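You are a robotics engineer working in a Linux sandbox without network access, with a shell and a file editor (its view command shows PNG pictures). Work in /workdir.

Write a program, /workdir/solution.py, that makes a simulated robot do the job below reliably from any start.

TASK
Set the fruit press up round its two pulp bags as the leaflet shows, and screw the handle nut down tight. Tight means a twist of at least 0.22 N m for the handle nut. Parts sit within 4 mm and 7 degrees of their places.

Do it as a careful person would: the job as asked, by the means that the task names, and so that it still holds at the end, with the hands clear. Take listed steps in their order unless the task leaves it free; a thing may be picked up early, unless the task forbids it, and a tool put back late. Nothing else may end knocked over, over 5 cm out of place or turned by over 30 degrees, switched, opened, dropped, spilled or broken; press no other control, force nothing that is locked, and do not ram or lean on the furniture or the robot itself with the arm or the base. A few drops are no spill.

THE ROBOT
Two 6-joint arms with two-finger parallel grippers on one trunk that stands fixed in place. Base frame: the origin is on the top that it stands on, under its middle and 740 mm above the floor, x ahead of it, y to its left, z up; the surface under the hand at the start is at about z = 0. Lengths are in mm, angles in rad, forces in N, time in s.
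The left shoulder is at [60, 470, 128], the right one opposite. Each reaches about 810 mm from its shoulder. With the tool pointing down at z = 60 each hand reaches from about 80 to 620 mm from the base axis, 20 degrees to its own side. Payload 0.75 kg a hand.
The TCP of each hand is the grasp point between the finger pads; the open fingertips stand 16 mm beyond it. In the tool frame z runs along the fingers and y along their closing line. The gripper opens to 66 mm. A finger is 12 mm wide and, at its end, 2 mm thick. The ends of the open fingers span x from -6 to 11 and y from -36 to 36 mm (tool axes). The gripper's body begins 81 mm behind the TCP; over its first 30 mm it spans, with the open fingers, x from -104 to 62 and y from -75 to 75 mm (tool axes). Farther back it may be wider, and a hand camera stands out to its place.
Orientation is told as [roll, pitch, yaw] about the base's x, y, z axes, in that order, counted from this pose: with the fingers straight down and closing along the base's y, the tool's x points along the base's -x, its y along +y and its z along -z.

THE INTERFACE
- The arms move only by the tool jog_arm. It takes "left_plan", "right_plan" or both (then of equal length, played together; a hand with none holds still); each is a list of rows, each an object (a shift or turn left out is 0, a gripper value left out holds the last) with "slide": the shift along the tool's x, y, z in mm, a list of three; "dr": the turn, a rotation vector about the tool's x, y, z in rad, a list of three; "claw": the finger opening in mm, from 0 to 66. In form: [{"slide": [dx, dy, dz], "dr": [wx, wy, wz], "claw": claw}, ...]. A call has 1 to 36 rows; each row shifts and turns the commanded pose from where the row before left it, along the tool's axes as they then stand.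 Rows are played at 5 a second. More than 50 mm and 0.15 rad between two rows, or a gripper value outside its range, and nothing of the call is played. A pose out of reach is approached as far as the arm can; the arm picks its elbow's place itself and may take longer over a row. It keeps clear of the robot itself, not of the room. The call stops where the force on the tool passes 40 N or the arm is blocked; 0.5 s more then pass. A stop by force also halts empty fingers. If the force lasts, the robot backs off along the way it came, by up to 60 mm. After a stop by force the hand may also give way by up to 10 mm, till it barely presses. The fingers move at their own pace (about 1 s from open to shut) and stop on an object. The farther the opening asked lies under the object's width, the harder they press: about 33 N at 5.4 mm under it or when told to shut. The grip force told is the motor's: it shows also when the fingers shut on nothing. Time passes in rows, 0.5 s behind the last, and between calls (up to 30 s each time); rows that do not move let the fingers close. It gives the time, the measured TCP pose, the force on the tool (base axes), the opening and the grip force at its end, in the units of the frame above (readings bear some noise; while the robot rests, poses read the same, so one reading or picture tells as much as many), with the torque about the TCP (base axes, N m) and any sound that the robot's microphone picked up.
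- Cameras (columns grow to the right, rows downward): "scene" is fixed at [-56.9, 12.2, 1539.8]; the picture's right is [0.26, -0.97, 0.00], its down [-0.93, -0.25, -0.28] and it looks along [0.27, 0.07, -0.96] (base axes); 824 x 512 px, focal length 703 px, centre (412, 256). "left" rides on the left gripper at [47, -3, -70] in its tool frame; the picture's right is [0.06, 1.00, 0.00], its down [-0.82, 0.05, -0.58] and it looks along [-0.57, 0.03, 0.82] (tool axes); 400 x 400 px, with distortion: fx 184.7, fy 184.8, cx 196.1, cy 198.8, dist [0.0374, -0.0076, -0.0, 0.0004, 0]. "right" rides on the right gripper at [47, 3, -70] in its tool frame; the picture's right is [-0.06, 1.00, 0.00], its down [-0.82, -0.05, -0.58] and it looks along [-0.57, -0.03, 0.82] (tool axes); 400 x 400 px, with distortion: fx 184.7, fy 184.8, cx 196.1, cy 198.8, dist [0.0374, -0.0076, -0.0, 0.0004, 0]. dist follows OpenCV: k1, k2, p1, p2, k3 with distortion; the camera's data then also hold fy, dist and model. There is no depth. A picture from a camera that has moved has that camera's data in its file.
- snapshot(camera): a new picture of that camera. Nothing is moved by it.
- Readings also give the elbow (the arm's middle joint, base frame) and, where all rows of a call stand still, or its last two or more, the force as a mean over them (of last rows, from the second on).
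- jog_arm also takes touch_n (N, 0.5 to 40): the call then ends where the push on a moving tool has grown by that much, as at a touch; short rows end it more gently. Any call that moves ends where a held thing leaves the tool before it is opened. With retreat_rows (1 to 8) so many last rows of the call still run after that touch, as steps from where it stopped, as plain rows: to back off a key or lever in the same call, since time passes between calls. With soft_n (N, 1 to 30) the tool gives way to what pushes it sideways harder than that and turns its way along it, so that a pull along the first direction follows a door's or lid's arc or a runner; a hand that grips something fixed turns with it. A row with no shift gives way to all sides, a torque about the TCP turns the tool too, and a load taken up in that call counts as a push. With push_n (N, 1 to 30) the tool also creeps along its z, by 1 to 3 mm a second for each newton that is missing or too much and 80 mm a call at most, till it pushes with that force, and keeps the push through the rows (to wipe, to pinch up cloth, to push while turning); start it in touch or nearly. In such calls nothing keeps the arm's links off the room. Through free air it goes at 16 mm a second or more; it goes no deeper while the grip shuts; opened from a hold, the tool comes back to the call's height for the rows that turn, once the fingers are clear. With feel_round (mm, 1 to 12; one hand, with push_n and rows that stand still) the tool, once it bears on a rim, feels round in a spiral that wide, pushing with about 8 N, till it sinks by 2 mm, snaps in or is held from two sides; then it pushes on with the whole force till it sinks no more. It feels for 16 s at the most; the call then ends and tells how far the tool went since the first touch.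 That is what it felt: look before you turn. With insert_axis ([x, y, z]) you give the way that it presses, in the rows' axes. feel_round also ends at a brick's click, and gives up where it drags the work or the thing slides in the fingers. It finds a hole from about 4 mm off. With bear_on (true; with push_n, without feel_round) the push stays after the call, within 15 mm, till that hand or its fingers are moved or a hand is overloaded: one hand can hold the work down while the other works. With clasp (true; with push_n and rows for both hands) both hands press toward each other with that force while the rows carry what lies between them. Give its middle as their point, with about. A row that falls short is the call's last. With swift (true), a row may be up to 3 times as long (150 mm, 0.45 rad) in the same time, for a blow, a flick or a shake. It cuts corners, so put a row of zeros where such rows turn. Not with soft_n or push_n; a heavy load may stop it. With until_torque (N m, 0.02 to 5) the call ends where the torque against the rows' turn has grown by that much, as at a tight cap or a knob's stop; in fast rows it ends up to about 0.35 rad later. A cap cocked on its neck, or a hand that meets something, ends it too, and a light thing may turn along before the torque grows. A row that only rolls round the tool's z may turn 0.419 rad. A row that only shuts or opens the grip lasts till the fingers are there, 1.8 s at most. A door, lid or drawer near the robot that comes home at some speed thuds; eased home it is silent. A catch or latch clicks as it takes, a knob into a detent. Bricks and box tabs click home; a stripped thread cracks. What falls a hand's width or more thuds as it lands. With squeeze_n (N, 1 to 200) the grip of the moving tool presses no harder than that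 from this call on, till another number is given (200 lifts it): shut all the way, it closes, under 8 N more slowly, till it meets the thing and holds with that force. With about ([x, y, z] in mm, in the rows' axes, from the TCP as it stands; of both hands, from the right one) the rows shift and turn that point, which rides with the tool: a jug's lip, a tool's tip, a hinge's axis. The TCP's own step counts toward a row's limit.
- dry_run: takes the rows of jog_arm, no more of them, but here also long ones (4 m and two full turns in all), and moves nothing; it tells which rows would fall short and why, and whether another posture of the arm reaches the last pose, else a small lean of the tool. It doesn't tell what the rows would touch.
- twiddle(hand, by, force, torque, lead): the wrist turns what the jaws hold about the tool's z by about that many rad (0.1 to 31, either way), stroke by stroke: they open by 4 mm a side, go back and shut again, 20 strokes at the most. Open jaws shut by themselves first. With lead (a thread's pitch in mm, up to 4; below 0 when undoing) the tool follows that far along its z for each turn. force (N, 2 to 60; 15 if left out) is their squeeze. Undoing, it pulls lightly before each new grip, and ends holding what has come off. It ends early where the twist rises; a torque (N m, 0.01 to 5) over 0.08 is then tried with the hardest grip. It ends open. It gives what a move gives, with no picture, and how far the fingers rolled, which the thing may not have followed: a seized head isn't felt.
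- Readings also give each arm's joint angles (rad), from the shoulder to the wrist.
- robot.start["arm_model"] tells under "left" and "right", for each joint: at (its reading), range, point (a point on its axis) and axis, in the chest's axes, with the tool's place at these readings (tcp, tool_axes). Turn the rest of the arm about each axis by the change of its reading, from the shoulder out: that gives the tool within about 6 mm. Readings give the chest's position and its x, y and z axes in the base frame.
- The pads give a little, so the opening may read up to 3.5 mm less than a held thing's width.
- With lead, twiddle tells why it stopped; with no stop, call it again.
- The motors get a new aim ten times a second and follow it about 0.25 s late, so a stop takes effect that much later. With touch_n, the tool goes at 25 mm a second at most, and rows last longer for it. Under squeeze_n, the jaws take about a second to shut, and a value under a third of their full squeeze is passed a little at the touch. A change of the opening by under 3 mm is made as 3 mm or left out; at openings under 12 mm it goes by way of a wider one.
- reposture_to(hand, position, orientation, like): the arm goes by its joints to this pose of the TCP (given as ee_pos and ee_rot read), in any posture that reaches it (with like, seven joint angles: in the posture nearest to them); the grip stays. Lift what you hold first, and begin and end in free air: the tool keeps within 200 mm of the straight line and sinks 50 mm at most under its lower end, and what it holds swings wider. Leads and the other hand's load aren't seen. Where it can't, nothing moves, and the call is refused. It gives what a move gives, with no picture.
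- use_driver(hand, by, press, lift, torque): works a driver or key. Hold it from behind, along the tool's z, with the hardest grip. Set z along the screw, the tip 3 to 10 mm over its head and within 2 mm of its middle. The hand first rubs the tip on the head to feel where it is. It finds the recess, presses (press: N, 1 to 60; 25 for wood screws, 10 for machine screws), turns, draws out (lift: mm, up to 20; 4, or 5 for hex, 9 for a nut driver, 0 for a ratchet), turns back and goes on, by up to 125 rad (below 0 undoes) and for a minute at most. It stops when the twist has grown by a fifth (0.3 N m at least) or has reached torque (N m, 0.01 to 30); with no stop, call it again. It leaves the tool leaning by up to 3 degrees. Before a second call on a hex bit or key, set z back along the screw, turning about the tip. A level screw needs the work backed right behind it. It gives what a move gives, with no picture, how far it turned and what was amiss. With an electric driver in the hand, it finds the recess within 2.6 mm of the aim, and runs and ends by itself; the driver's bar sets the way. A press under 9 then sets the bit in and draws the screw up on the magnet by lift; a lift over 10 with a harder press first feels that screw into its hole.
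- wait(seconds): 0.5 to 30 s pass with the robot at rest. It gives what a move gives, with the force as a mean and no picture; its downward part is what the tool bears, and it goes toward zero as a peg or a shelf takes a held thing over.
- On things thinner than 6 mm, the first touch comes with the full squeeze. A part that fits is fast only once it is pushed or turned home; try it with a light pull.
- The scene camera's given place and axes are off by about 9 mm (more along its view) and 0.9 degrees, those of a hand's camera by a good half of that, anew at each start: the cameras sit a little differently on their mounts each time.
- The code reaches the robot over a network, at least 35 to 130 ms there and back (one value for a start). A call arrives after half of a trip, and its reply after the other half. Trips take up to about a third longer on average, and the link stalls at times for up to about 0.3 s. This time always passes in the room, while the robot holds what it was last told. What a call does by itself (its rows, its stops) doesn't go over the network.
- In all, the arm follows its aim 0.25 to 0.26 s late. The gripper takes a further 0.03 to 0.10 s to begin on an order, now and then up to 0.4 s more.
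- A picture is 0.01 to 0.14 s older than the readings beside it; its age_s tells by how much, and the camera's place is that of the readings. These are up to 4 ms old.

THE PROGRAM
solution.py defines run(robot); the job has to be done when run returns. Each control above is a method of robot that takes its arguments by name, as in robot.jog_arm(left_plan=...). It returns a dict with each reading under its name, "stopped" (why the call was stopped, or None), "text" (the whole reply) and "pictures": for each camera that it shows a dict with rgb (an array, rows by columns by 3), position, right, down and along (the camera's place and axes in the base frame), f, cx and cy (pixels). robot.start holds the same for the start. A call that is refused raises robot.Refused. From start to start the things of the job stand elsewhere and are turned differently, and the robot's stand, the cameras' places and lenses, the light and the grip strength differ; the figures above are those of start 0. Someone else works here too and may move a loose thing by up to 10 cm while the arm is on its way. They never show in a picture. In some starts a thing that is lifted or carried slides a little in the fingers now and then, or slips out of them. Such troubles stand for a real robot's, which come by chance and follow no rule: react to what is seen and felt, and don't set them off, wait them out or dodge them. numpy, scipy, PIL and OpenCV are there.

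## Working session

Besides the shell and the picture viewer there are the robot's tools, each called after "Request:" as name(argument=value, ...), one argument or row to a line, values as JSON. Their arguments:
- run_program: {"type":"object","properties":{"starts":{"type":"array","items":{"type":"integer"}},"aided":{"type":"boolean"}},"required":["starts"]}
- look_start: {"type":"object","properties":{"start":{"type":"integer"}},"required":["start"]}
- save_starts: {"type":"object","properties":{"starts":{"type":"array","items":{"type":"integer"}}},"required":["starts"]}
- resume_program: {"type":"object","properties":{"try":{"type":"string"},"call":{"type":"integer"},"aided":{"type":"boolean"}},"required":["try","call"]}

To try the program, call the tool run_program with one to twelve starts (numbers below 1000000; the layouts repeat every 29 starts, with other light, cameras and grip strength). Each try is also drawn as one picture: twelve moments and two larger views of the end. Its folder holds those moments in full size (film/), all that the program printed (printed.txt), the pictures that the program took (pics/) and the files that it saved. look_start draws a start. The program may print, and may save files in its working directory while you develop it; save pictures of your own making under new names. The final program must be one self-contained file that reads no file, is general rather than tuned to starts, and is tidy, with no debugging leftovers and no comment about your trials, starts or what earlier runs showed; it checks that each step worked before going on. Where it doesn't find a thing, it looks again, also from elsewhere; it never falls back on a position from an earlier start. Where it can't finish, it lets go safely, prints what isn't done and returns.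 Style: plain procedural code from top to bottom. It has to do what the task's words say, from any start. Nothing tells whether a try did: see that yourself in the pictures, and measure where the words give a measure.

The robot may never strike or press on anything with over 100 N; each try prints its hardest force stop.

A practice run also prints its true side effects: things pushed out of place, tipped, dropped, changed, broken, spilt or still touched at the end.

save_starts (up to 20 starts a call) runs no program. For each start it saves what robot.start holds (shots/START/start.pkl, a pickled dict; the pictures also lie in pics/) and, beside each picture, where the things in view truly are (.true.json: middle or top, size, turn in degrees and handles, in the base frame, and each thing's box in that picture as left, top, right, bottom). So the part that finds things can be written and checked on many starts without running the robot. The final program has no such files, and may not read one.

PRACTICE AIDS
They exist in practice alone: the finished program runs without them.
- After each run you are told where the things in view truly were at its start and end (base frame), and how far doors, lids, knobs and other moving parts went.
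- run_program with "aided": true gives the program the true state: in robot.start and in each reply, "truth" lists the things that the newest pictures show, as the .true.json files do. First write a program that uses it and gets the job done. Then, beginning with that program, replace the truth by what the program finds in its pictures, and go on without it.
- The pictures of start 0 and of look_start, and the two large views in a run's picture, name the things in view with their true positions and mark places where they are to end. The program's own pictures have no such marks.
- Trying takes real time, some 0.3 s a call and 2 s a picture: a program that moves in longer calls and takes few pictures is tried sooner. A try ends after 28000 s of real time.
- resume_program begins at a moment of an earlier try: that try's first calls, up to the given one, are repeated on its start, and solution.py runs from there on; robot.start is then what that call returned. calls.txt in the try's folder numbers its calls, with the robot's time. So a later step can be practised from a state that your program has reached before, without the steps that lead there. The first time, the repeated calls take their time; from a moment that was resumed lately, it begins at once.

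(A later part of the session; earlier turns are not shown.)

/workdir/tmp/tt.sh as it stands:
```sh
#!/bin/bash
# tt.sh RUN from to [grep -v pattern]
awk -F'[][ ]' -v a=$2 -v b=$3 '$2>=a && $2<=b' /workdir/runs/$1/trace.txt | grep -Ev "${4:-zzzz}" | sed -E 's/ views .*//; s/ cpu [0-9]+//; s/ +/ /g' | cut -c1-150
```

View /workdir/runs/025_start103/film.png

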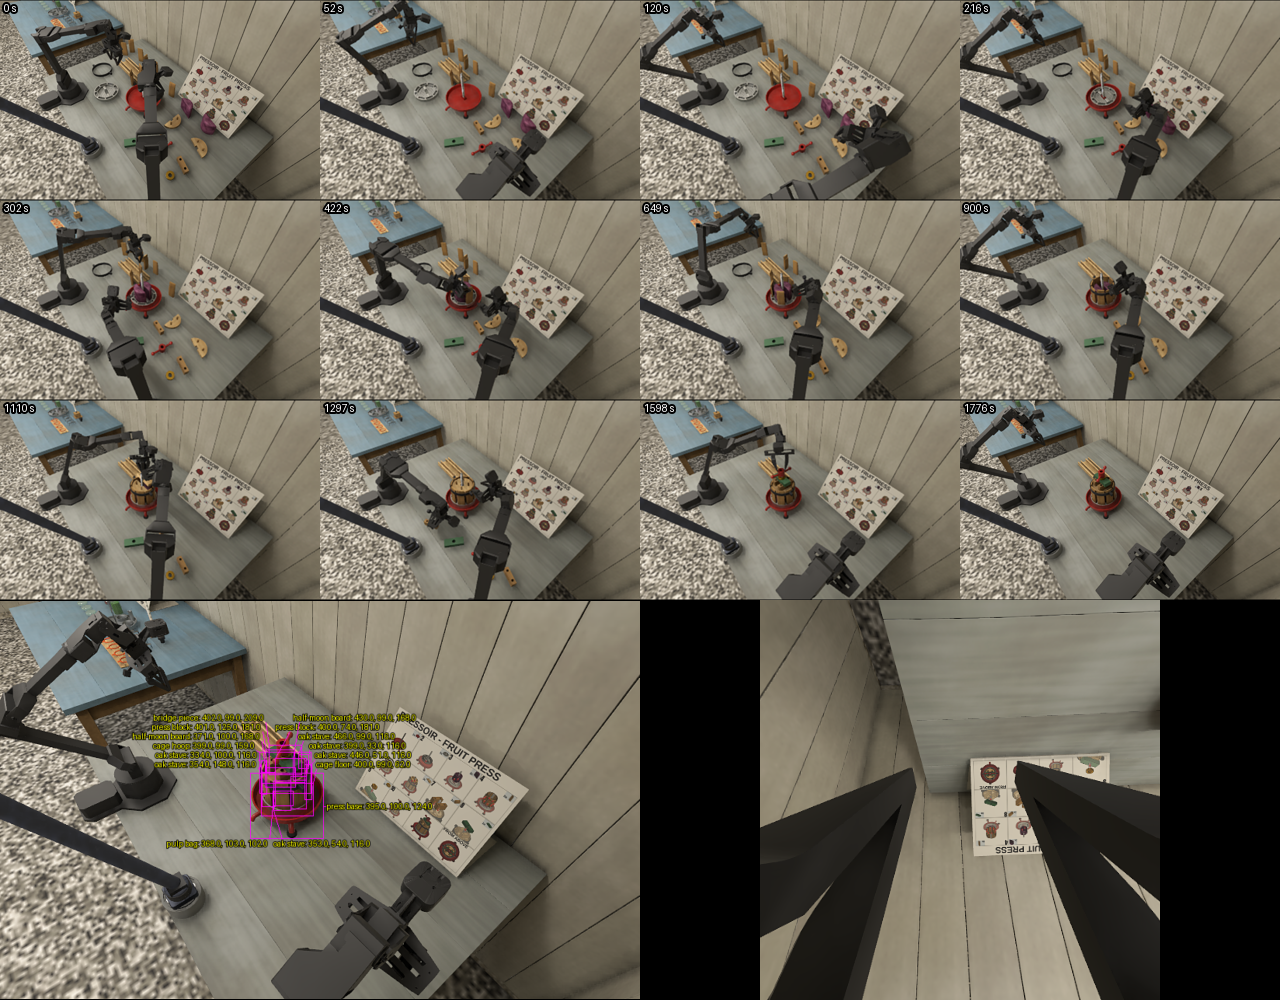

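```bash
cd /workdir && tmp/tt.sh 025_start103 225 290 "route\|glide" | cut -c1-200 | head -60
```

```text
[225 428] fit (-0.5 -0.4 -0.4 | -0.1 0.1 -0.0) sup 0.57 n 424
[226 429] glide 2 err [ 0.3 -1.4 2.1] F [-0.2 -1.3 -0.3] Tz -0.06
[227 430] glide 2 err [-0.2 2.3 -1.7] F [ 0.7 -1.2 -0.8] Tz 0.01
[228 431] glide 2 err [0.6 0.1 0.7] F [-0.1 0.6 -1.6] Tz 0.08
[228 431] settle 3 calls 0.9
[229 432] glide 9 err [ 1.7 -0.7 3.1] F [-1.2 2.4 4.1] Tz 0.04
[230 433] glide 6 err [ 2.2 -1.3 6.1] F [-2. 0.9 9.4] Tz 0.28
[231 439] jiggle z 69.4
[232 445] jiggle z 68.3
[233 446] glide 4 err [ 1.1 -0.5 3.4] F [ 1.3 -3.6 4.5] Tz 0.04
[233 446] lower False (1.4 2.9 12.0 | 0.8 -0.9 0.1)
[234 447] glide 9 err [-4.5 1.3 -7.3] F [ 0.4 -0.7 -1.5] Tz -0.03
[235 448] glide 7 err [ 0.7 -0.1 -0.6] F [ 0.7 0.2 -1.8] Tz -0.03
[235 448] settle 1 calls 0.7
[237 448] fit (-3.5 -20.0 2.4 | -11.1 1.9 0.9) sup 0.43 n 377
[238 452] glide 3 err [-2.2 -1.2 -1.3] F [ 0.2 -2.3 -0.7] Tz 0.02
[239 452] glide 2 err [0. 0.1 0.9] F [ 0. -2.4 0.1] Tz -0.04
[239 452] settle 2 calls 0.5
[241 452] fit (-1.5 -3.2 0.6 | -1.7 0.2 -0.4) sup 0.57 n 440
[242 454] glide 1 err [-0.7 1.2 -1.4] F [0.2 0.5 0.3] Tz -0.06
[243 455] glide 1 err [ 0.9 -1.5 -0.3] F [ 0.8 -0.5 1.6] Tz -0.11
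[243 455] settle 2 calls 1.4
[245 455] fit (0.5 -0.0 -0.2 | -0.0 -0.0 0.0) sup 0.55 n 442
[246 456] glide 1 err [-0.6 0.2 -1.7] F [ 0.3 -1.6 -2. ] Tz -0.09
[246 456] settle 1 calls 1.0
[247 457] glide 9 err [ 0.8 -0.8 5.3] F [-1.3 0.1 3.5] Tz 0.19
[248 458] glide 4 err [ 1.3 -0.9 3.6] F [-0.8 -0.2 8.4] Tz 0.20
[249 464] jiggle z 69.8
[250 470] jiggle z 68.9
[250 470] lower False (2.0 0.9 12.7 | 0.1 -0.8 0.3)
[251 471] glide 8 err [-0.3 2.4 -4.4] F [ 0.2 -1.2 -3.1] Tz -0.07
[252 472] glide 4 err [0.6 0.3 0.9] F [-0.1 -0.7 -2.5] Tz 0.01
[252 472] settle 1 calls 1.0
[254 472] fit (-4.8 -16.0 2.2 | -8.9 1.6 0.4) sup 0.58 n 459
[255 475] glide 3 err [-1.3 0.1 0.1] F [0.6 0.4 0.8] Tz -0.03
[256 476] glide 1 err [-0.4 -0.1 -0.4] F [-0.1 2.6 0.7] Tz -0.05
[256 476] settle 2 calls 0.8
[258 476] fit (2.3 -0.2 -0.0 | -0.1 0.6 0.2) sup 0.59 n 465
[259 477] glide 4 err [ 1.2 1.7 -1.6] F [ 1.1 -2.7 -1.4] Tz 0.08
[260 478] glide 2 err [-0.1 0.2 0.3] F [ 0.4 -3.1 -1.5] Tz 0.08
[260 478] settle 2 calls 0.5
[261 479] glide 9 err [ 0.1 -1.1 4.4] F [-0.6 -0.4 4.4] Tz 0.02
[262 480] glide 5 err [ 1.1 -1.3 4.5] F [-0.7 0.6 5.7] Tz -0.01
[263 486] jiggle z 69.9
[264 492] jiggle z 70.1
[264 492] lower False (1.9 0.7 13.9 | 0.4 -1.0 -0.1)
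[264 492] RECOVER [397.83 39.68 178.24] Mishap: a stave does not go down into its place.
[265 493] glide 7 err [-1.1 1.6 -4.8] F [-0.1 -1.4 -2.7] Tz 0.03
[266 495] glide 33 err [-1. -0.4 0.7] F [-1.6 3.2 -0.9] Tz -0.07
[267 495] seek_load (1.3 2.9 -0.7 | -1.0 5.1 -0.4)
[267 495] fit (1.3 -2.5 -4.4 | -2.4 0.2 -0.2) sup 0.64 n 209
[267 495] ==== MOVE 6 stave left table held tilt 76/83 w 10 from [399. 9. 145.] to [180. 175. 0.] lift [ 0. 0. 38.]
[267 495] route 20 pts mingap 25
[268 498] travel True right err 4.3
[268 498] route 28 pts mingap 13
[269 502] travel True left err 2.1
[271 502] fit (-1.8 -4.8 5.2 | -0.7 0.4 -0.2) sup 0.66 n 266
[271 502] settle 0 calls 4.3
[272 504] glide 20 err [0.3 1.1 0.5] F [-0.4 0.4 -0.3] Tz 0.07
[272 504] settle 0 calls 1.2
```

```bash
cd /workdir && tmp/tt.sh 025_start103 615 645 "route" | cut -c1-200 | head -40; echo ----; tmp/tt.sh 025_start106 540 635 "route\|glide\|travel" | cut -c1-200 | head -40
```

```text
[615 1112] glide 1 err [-0.9 0.4 1.6] F [-3.2 1.8 -1. ] Tz 0.09
[616 1112] glide 1 err [ 0.4 -0.4 -0.1] F [-3.6 1.4 -1.8] Tz 0.05
[616 1112] settle 2 calls 0.4
[617 1114] glide 9 err [-1. 0.4 0.7] F [ 5.2 -3.8 0.9] Tz -0.01
[618 1115] glide 8 err [-0.5 -0.4 0.3] F [ 4.8 -2.3 1.4] Tz -0.02
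[619 1116] glide 8 err [-0.7 -0.1 -1.8] F [ 3.8 -2.8 0.4] Tz -0.03
[620 1117] glide 3 err [ 0.4 -0.5 1.2] F [ 0.9 -1.3 0.9] Tz -0.06
[620 1117] lower True (-0.2 -0.6 -0.1 | -0.0 -0.1 -0.2)
[621 1124] glide 11 err [ 0.4 -0.7 -2.4] F [ 2.6 -2.4 -0.5] Tz -0.07
[622 1125] glide 9 err [-0.1 -1. 4.1] F [ 3.3 -1.9 0.7] Tz -0.03
[623 1126] glide 5 err [ 0.3 0.4 -0.5] F [ 3.2 -2. 0.4] Tz -0.04
[624 1127] glide 5 err [-0.3 0.2 1.2] F [-0.2 0.5 1.3] Tz 0.00
[624 1127] lower True (-0.1 0.1 1.1 | -0.5 0.1 -0.0)
[625 1128] fingers left 20.8 -> 20.5
[626 1130] glide 55 err [1.8 0.5 0.8] F [ 0.2 0. -1.4] Tz 0.06
[628 1130] CHECK (0.2 0.5 0.1 | 0.0 0.8 0.2) sup 0.82 n 227
[628 1130] fill 0.99 1.7
[628 1130] seated (0.2 0.5 0.1 | 0.0 0.8 0.2)
[628 1130] ==== MOVE 18 block right table usual tilt 0/0 w 24 from [ 320. -353. 17.] to [155. 75. 0.] lift [ 0. 0. 38.]
[629 1138] travel True right err 2.4
[630 1146] travel True left err 4.9
[631 1146] locate (0.7 -0.5 0.3 | 0.0 0.0 -0.1) merit 0.83
[632 1148] glide 38 err [ 0.5 -0.4 1.7] F [0.3 0.2 1.6] Tz 0.00
[633 1149] glide 34 err [0.4 1.5 1.4] F [0.5 0.2 1. ] Tz 0.04
[634 1150] glide 2 err [-1.3 -0. -0.8] F [0.6 0.1 1.4] Tz 0.02
[634 1150] settle 1 calls 1.3
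[635 1151] fingers right 0 -> 0.0
[636 1153] fingers right 35.0 -> 35.0
[637 1155] glide 55 err [ 1.3 -0.3 0.4] F [ 0.3 -0.2 -1.7] Tz -0.05
[637 1155] RECOVER [ 326.93 -328.2 84.79] Mishap: the grip on a block missed.
[638 1159] travel True right err 5.2
[639 1165] travel True left err 4.8
[640 1165] travel True right err 4.9
[641 1169] travel True left err 2.8
[643 1174] travel True left err 1.4
[644 1177] travel True right err 4.1
[645 1177] travel True left err 1.8
----
[540 987] glide 12 err [-2. -1.5 -0.2] F [ 3.9 -2.6 0.4] Tz -0.07
[541 989] glide 9 err [0.6 0.8 2.9] F [0.1 0.4 1.4] Tz 0.02
[542 990] glide 6 err [ 0.8 0.1 -1.9] F [-0.4 -1.1 1.4] Tz -0.06
[543 991] glide 5 err [ 0.9 -0.5 1.4] F [1. 0.9 2. ] Tz -0.02
[543 991] lower True (1.3 -0.4 0.2 | -0.2 -0.1 0.3)
[544 992] fingers left 20.8 -> 20.8
[545 994] glide 55 err [-1.4 1.4 1.1] F [ 3.6 -2. 0.3] Tz 0.07
[547 994] CHECK (0.1 -0.2 0.4 | 0.2 0.1 -0.4) sup 0.86 n 198
[547 994] fill 0.99 1.2
[547 994] seated (0.1 -0.2 0.4 | 0.2 0.1 -0.4)
[547 994] ==== MOVE 19 block left press usual tilt 20/20 w 24 from [ 236. -138. 17.] to [427. 82. 164.] lift [ 0. 0. 38.]
[547 994] route 43 pts mingap 43
[548 999] travel True right err 7.1
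[548 999] route 44 pts mingap 26
[549 1007] travel True left err 3.2
[549 1007] route 35 pts mingap 46
[550 1011] travel True right err 2.0
[551 1011] locate (1.4 -1.2 1.0 | -0.0 0.1 0.1) merit 0.89
[552 1013] glide 33 err [ 0. 1.5 -2. ] F [-0.7 4. 0.4] Tz -0.02
[553 1014] glide 31 err [-0.5 -3.4 3.9] F [-0.4 4. 1.3] Tz 0.00
[554 1015] glide 5 err [-0.2 0.6 -1.3] F [ 0.2 -5.5 -1.7] Tz 0.01
[554 1015] settle 1 calls 0.5
[555 1016] fingers left 0 -> 22.9
[556 1018] RECOVER [ 218.03 -114.15 69.21] Mishap: a block slipped out of the left hand.
[556 1018] route 35 pts mingap 43
[557 1023] travel True right err 4.7
[557 1023] route 17 pts mingap 47
[558 1026] travel True left err 8.4
[559 1026] travel True right err 4.7
[559 1026] route 25 pts mingap 60
[560 1033] travel True left err 1.1
[561 1033] travel True right err 4.8
[561 1033] route 14 pts mingap 54
[562 1036] travel True left err 1.1
[563 1036] route 54 pts mingap 42
[564 1042] travel True left err 2.5
[564 1042] route 28 pts mingap 44
[565 1045] travel True right err 4.1
[566 1045] travel True left err 2.8
[566 1045] route 22 pts mingap 51
```

```bash
cd /workdir && grep -E "RECHECK|SEEK|MOVE|RECOVER" runs/025_start103/trace.txt | awk -F'[][ ]' '$2>=628 && $2<=720' | cut -c1-180; echo; grep -E "RECHECK|SEEK|MOVE|RECOVER" runs/025_start106/trace.txt | awk -F'[][ ]' '$2>=556 && $2<=720' | cut -c1-180;  tmp/tt.sh 025_start106 618 629 "route" | cut -c1-200
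```

```text
[628 1130] ==== MOVE 18 block right table usual tilt 0/0 w 24 from [ 320. -353.   17.] to [155.  75.   0.] lift [ 0.  0. 38.] cpu 95
[637 1155] RECOVER [ 326.93 -328.2    84.79] Mishap: the grip on a block missed.
[653 1192] RECHECK block 0.83 at [ 321. -353.   17.] up [-0.  0.  1.] gone
[653 1192] SEEK block 7 views 1 spots: block 0.72 at [ 310. -414.   17.] up [ 0. -0.  1.] cpu 99
[669 1231] SEEK block 7 views 1 spots: block 0.77 at [ 311. -414.   17.] up [0. 0. 1.] cpu 101
[669 1231] ==== MOVE 19 block right table usual tilt 0/0 w 24 from [ 358. -111.   17.] to [155.  75.   0.] lift [ 0.  0. 38.] cpu 102
[695 1275] ==== MOVE 20 block left press usual tilt 20/20 w 24 from [155.  75.  17.] to [404.  76. 164.] lift [ 0.  0. 38.] cpu 103

[556 1018] RECOVER [ 218.03 -114.15   69.21] Mishap: a block slipped out of the left hand.
[572 1059] SEEK block 7 views 1 spots: block 0.68 at [ 237. -138.   17.] up [ 0. -0.  1.] cpu 90
[589 1108] SEEK block 7 views 1 spots: block 0.58 at [ 238. -139.   17.] up [0. 0. 1.] cpu 92
[589 1108] ==== MOVE 20 block left press usual tilt 30/30 w 24 from [ 238. -139.   17.] to [427.  82. 164.] lift [ 0.  0. 38.] cpu 92
[620 1153] ==== MOVE 21 block right table usual tilt 0/0 w 24 from [ 277. -251.   17.] to [ 130. -150.    0.] lift [ 0.  0. 38.] cpu 94
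[628 1173] RECOVER [ 294.77 -252.6    85.21] Mishap: the grip on a block missed.
[645 1227] RECHECK block 0.92 at [ 278. -251.   17.] up [ 0. -0.  1.] gone
[645 1227] SEEK block 7 views 1 spots: block 0.71 at [ 235. -162.   17.] up [-0. -0.  1.] cpu 98
[662 1289] SEEK block 7 views 1 spots: block 0.50 at [ 235. -163.   17.] up [ 0. -0.  1.] cpu 100
[662 1289] ==== MOVE 22 block right table usual tilt 0/0 w 24 from [ 235. -163.   17.] to [ 130. -150.    0.] lift [ 0.  0. 38.] cpu 101
[685 1320] ==== MOVE 23 block left press usual tilt 20/20 w 24 from [ 130. -151.   17.] to [426. 134. 164.] lift [ 0.  0. 38.] cpu 102
[713 1368] ==== MOVE 24 plate left press usual tilt 20/20 w 40 from [204.   9.  11.] to [427. 108. 198.] lift [ 0.  0. 38.] cpu 103
[618 1153] glide 55 err [ 0. -0.8 -1.4] F [ 0. -0.2 -1.6] Tz -0.07
[620 1153] CHECK (-0.1 0.2 0.2 | -0.2 0.1 -0.1) sup 0.81 n 223
[620 1153] fill 0.99 1.4
[620 1153] seated (-0.1 0.2 0.2 | -0.2 0.1 -0.1)
[620 1153] ==== MOVE 21 block right table usual tilt 0/0 w 24 from [ 277. -251. 17.] to [ 130. -150. 0.] lift [ 0. 0. 38.]
[621 1159] travel True right err 3.0
[622 1165] travel True left err 3.1
[623 1165] locate (0.8 -0.4 0.4 | -0.0 -0.0 -1.2) merit 0.92
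[624 1166] glide 39 err [1.2 1.8 1.4] F [ 1.4 -0.1 2.5] Tz 0.00
[625 1168] glide 33 err [-0.6 0.5 -0.3] F [-0.9 1.2 1.5] Tz -0.02
[625 1168] settle 0 calls 0.8
[626 1169] fingers right 0 -> 0.0
[627 1171] fingers right 35.0 -> 35.1
[628 1173] glide 55 err [-0.8 0.3 0.5] F [-0.4 0.1 -2.2] Tz 0.01
[628 1173] RECOVER [ 294.77 -252.6 85.21] Mishap: the grip on a block missed.
[629 1180] travel True right err 2.0
```

```bash
cd /workdir && cat src/95_nut.py; grep -E "tighten|stroke|SCREW|nut" runs/025_start90/trace.txt | cut -c1-170 | head -50
```

```text
# ---------------------------------------------------------------- screwing the nut down

HUB_WIDTH, OVER_HANDLES, OVER_HUB, PITCH, LOOSE = 35.0, 23.0, 24.0, 2.0, 52.0
NOTCH = 5 * DEG
# Twists in N m, as the motors tell them: the one aimed at, and the least that is taken as tight.
TIGHT, TIGHT_ENOUGH = 0.45, 0.36


def hub_grip(tilt, roll):
    """A tool pose that holds the nut's hub above its handles, in the nut's frame."""
    tool = leaning(0, tilt, roll)
    pad = apply(tool, PAD_CENTRE + (0, 0, 3))[0]
    return shift(-pad[X], -pad[Y], OVER_HANDLES - tip_heights(tool, 0)) @ tool


def hub_tools(w, wrench, azimuths, heights):
    return w.tray @ turn(Z, azimuths) @ shift(z=heights) @ wrench.grip


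def plan_strokes(w, nut):
    """The arm, grip and falling azimuths that give a long, easy stroke round the spindle."""
    room, best, choice = make_room(w, [nut]), 0, None
    heights = height_over(nut, w.tray) + np.array([-14, OVER_HUB - 5])
    for arm in w.arms:
        ahead = inv(w.tray) @ arm.stand
        azimuths = np.arctan2(-ahead[Y, 3], -ahead[X, 3]) + NOTCH * np.arange(15, -16, -1)
        for tilt, roll in corners(range(10, 61, 5), (0, 180), [0])[:, :2] * DEG:
            wrench = Record(arm=arm, grip=hub_grip(tilt, roll))
            tools = hub_tools(w, wrench, azimuths[:, None], heights)
            easy = rate(room, arm, tools, np.full(len(tools), LOOSE), None) < 3
            span = min(np.argmin(np.r_[half, False]) for half in (easy[15:], easy[15::-1])) - 1
            if span * np.cos(tilt) > best:
                best, choice = span * np.cos(tilt), wrench
                wrench.azimuths = azimuths[15 - span:16 + span]
    if choice is None:
        raise RuntimeError("no hand can turn the nut")
    return choice


def hub_azimuth(w, wrench):
    """The azimuth that the hand has got to."""
    middle = wrench.azimuths.mean()
    return middle + wrap(heading(inv(w.tray) @ wrench.arm.tool @ inv(wrench.grip)) - middle)


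def grip_hub(w, wrench, nut):
    """Looks how far down the nut is, and takes its hub at the beginning of a stroke."""
    arm = wrench.arm
    nut.placed, nut.doubt = False, spread(0.5, 0.5, 1.5, 1, 1, 10)
    fit_to_press(w, [look(w, arm)], [nut], 6)
    nut.placed = True
    settle(w, arm, hub_tools(w, wrench, wrench.azimuths[0], height_over(nut, w.tray)), 1.6)
    set_fingers(w, arm, 0, squeeze_n=200)
    if abs(arm.opening - HUB_WIDTH) > 4:
        raise RuntimeError("the grip on the nut's hub missed")


def turn_hub(w, wrench, nut, azimuths, pace, **options):
    """Turns the nut through these azimuths, bearing lightly on it; tells whether the twist rose."""
    arm, start = wrench.arm, hub_azimuth(w, wrench)
    heights = height_over(nut, w.tray) - 1.5 + PITCH * (azimuths - start) / (2 * np.pi)
    stop = drive(w, arm, solve_joints(arm, hub_tools(w, wrench, azimuths, heights)), pace, **options)
    turned = hub_azimuth(w, wrench) - start
    nut.pose = nut.pose @ turn(Z, turned) @ shift(z=PITCH * turned / (2 * np.pi))
    return bool(stop) or arm.torque[Z] > 0.2


def tighten(w, wrench):
    """Turns on in small steps until the nut is tight; returns the greatest twist."""
    arm, peak = wrench.arm, 0.0
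    for _ in range(14):
        glide(w, arm, w.tray @ turn(Z, -3.5 * DEG) @ inv(w.tray) @ arm.tool, 8)
        peak = max(peak, arm.torque[Z])
        if peak > TIGHT or (peak > TIGHT_ENOUGH and arm.torque[Z] < peak - 0.1):
            break
    return peak


def swing_back(w, wrench, nut):
    """Lets go of the hub and takes the open fingers back over the handles."""
    set_fingers(w, wrench.arm, LOOSE)
    azimuths = np.linspace(hub_azimuth(w, wrench), wrench.azimuths[0], 25)[1:]
    heights = height_over(nut, w.tray) + np.minimum(6, 1.5 * np.minimum(range(2, 26), range(23, -1, -1)))
    drive(w, wrench.arm, solve_joints(wrench.arm, hub_tools(w, wrench, azimuths, heights)), 44)


def screw_down(w):
    """Runs the nut down to the washer stroke by stroke, and tightens it."""
    nut, washer = of_kind(w, "nut")[0], of_kind(w, "washer")[0]
    wrench, w.attempt = plan_strokes(w, nut), None
    arm, snug = wrench.arm, False
    first = hub_tools(w, wrench, wrench.azimuths[0], height_over(nut, w.tray))
    travel(w, other_arm(w, arm), PARKED)
    travel(w, arm, solve_joints(arm, shift(z=OVER_HUB) @ first), LOOSE)
    glide(w, arm, first, 7)
    for _ in range(40):
        grip_hub(w, wrench, nut)
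        gap = height_over(nut, washer.pose) - washer.shape.high[Z]
        if snug and tighten(w, wrench) > TIGHT_ENOUGH:
            set_fingers(w, arm, LOOSE)
            glide(w, arm, shift(z=OVER_HUB + 6) @ arm.tool, 7)
            if gap > 3:
                raise RuntimeError("the nut binds before it is down")
            return
        snug = not snug and turn_hub(w, wrench, nut, wrench.azimuths[1:], 44 if gap > 2.2 else 26,
                                     until_torque=0.25 if gap > 2.2 else 0.15)
        swing_back(w, wrench, nut)
    raise RuntimeError("the nut does not get tight")
[3 8] SURVEY missing ['base', 'rack', 'leaflet', 'floor', 'bag', 'hoop', 'plate', 'washer', 'nut', 'stave', 'board', 'block']
[646 1228] ==== MOVE 22 nut right press usual tilt 50/50 w 35 from [ 250. -328.   17.] to [367. 102. 244.] lift [ 0.  0. 38.] cpu 101
[673 1264] ==== SCREW
[679 1287] stroke False az -150 T [-0.09 -0.14  0.07] F [-9.1  9.6 -0.7]
[685 1301] stroke False az -150 T [-0.21 -0.31  0.06] F [-8.9  9.4 -0.4]
[691 1316] stroke False az -150 T [-0.27 -0.39  0.06] F [-8.9  8.1  0.3]
[697 1332] stroke False az -150 T [-0.29 -0.36  0.07] F [-8.8  8.3  0.1]
[703 1346] stroke False az -150 T [-0.27 -0.56  0.09] F [-9.8 11.  -0.9]
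[709 1357] stroke True az -21 T [-0.1  -0.22 -0.09] F [-0.4  0.9  0.6]
[734 1392] stroke False az -150 T [ 0.01 -0.19  0.12] F [-9.5  8.3 -7.7]
[740 1406] stroke False az -150 T [-0.22 -0.26  0.07] F [-8.9  7.7 -0.2]
[745 1416] stroke True az -5 T [ 0.07  0.04 -0.07] F [-1.2  1.1 -2. ]
[770 1452] stroke False az -150 T [-0.15 -0.3   0.12] F [-7.1  8.3  0.2]
[776 1466] stroke False az -150 T [-0.08 -0.12  0.08] F [-9.7  9.8 -0.3]
[782 1483] stroke False az -150 T [-0.14 -0.28  0.11] F [-9.1  7.7 -1.7]
[788 1498] stroke False az -151 T [-0.27 -0.39  0.07] F [-10.2   9.5   0.5]
[794 1510] stroke True az -15 T [ 0.22  0.16 -0.08] F [ 0.4  0.6 -3.4]
[819 1544] stroke False az -151 T [-0.22 -0.55  0.05] F [-9.5 10.  -2.6]
[825 1555] stroke True az -5 T [-0.33 -0.3  -0.09] F [-2.   3.3 -4.4]
[849 1589] stroke True az -149 T [-0.12 -0.21  0.21] F [-8.7 10.   0.3]
```

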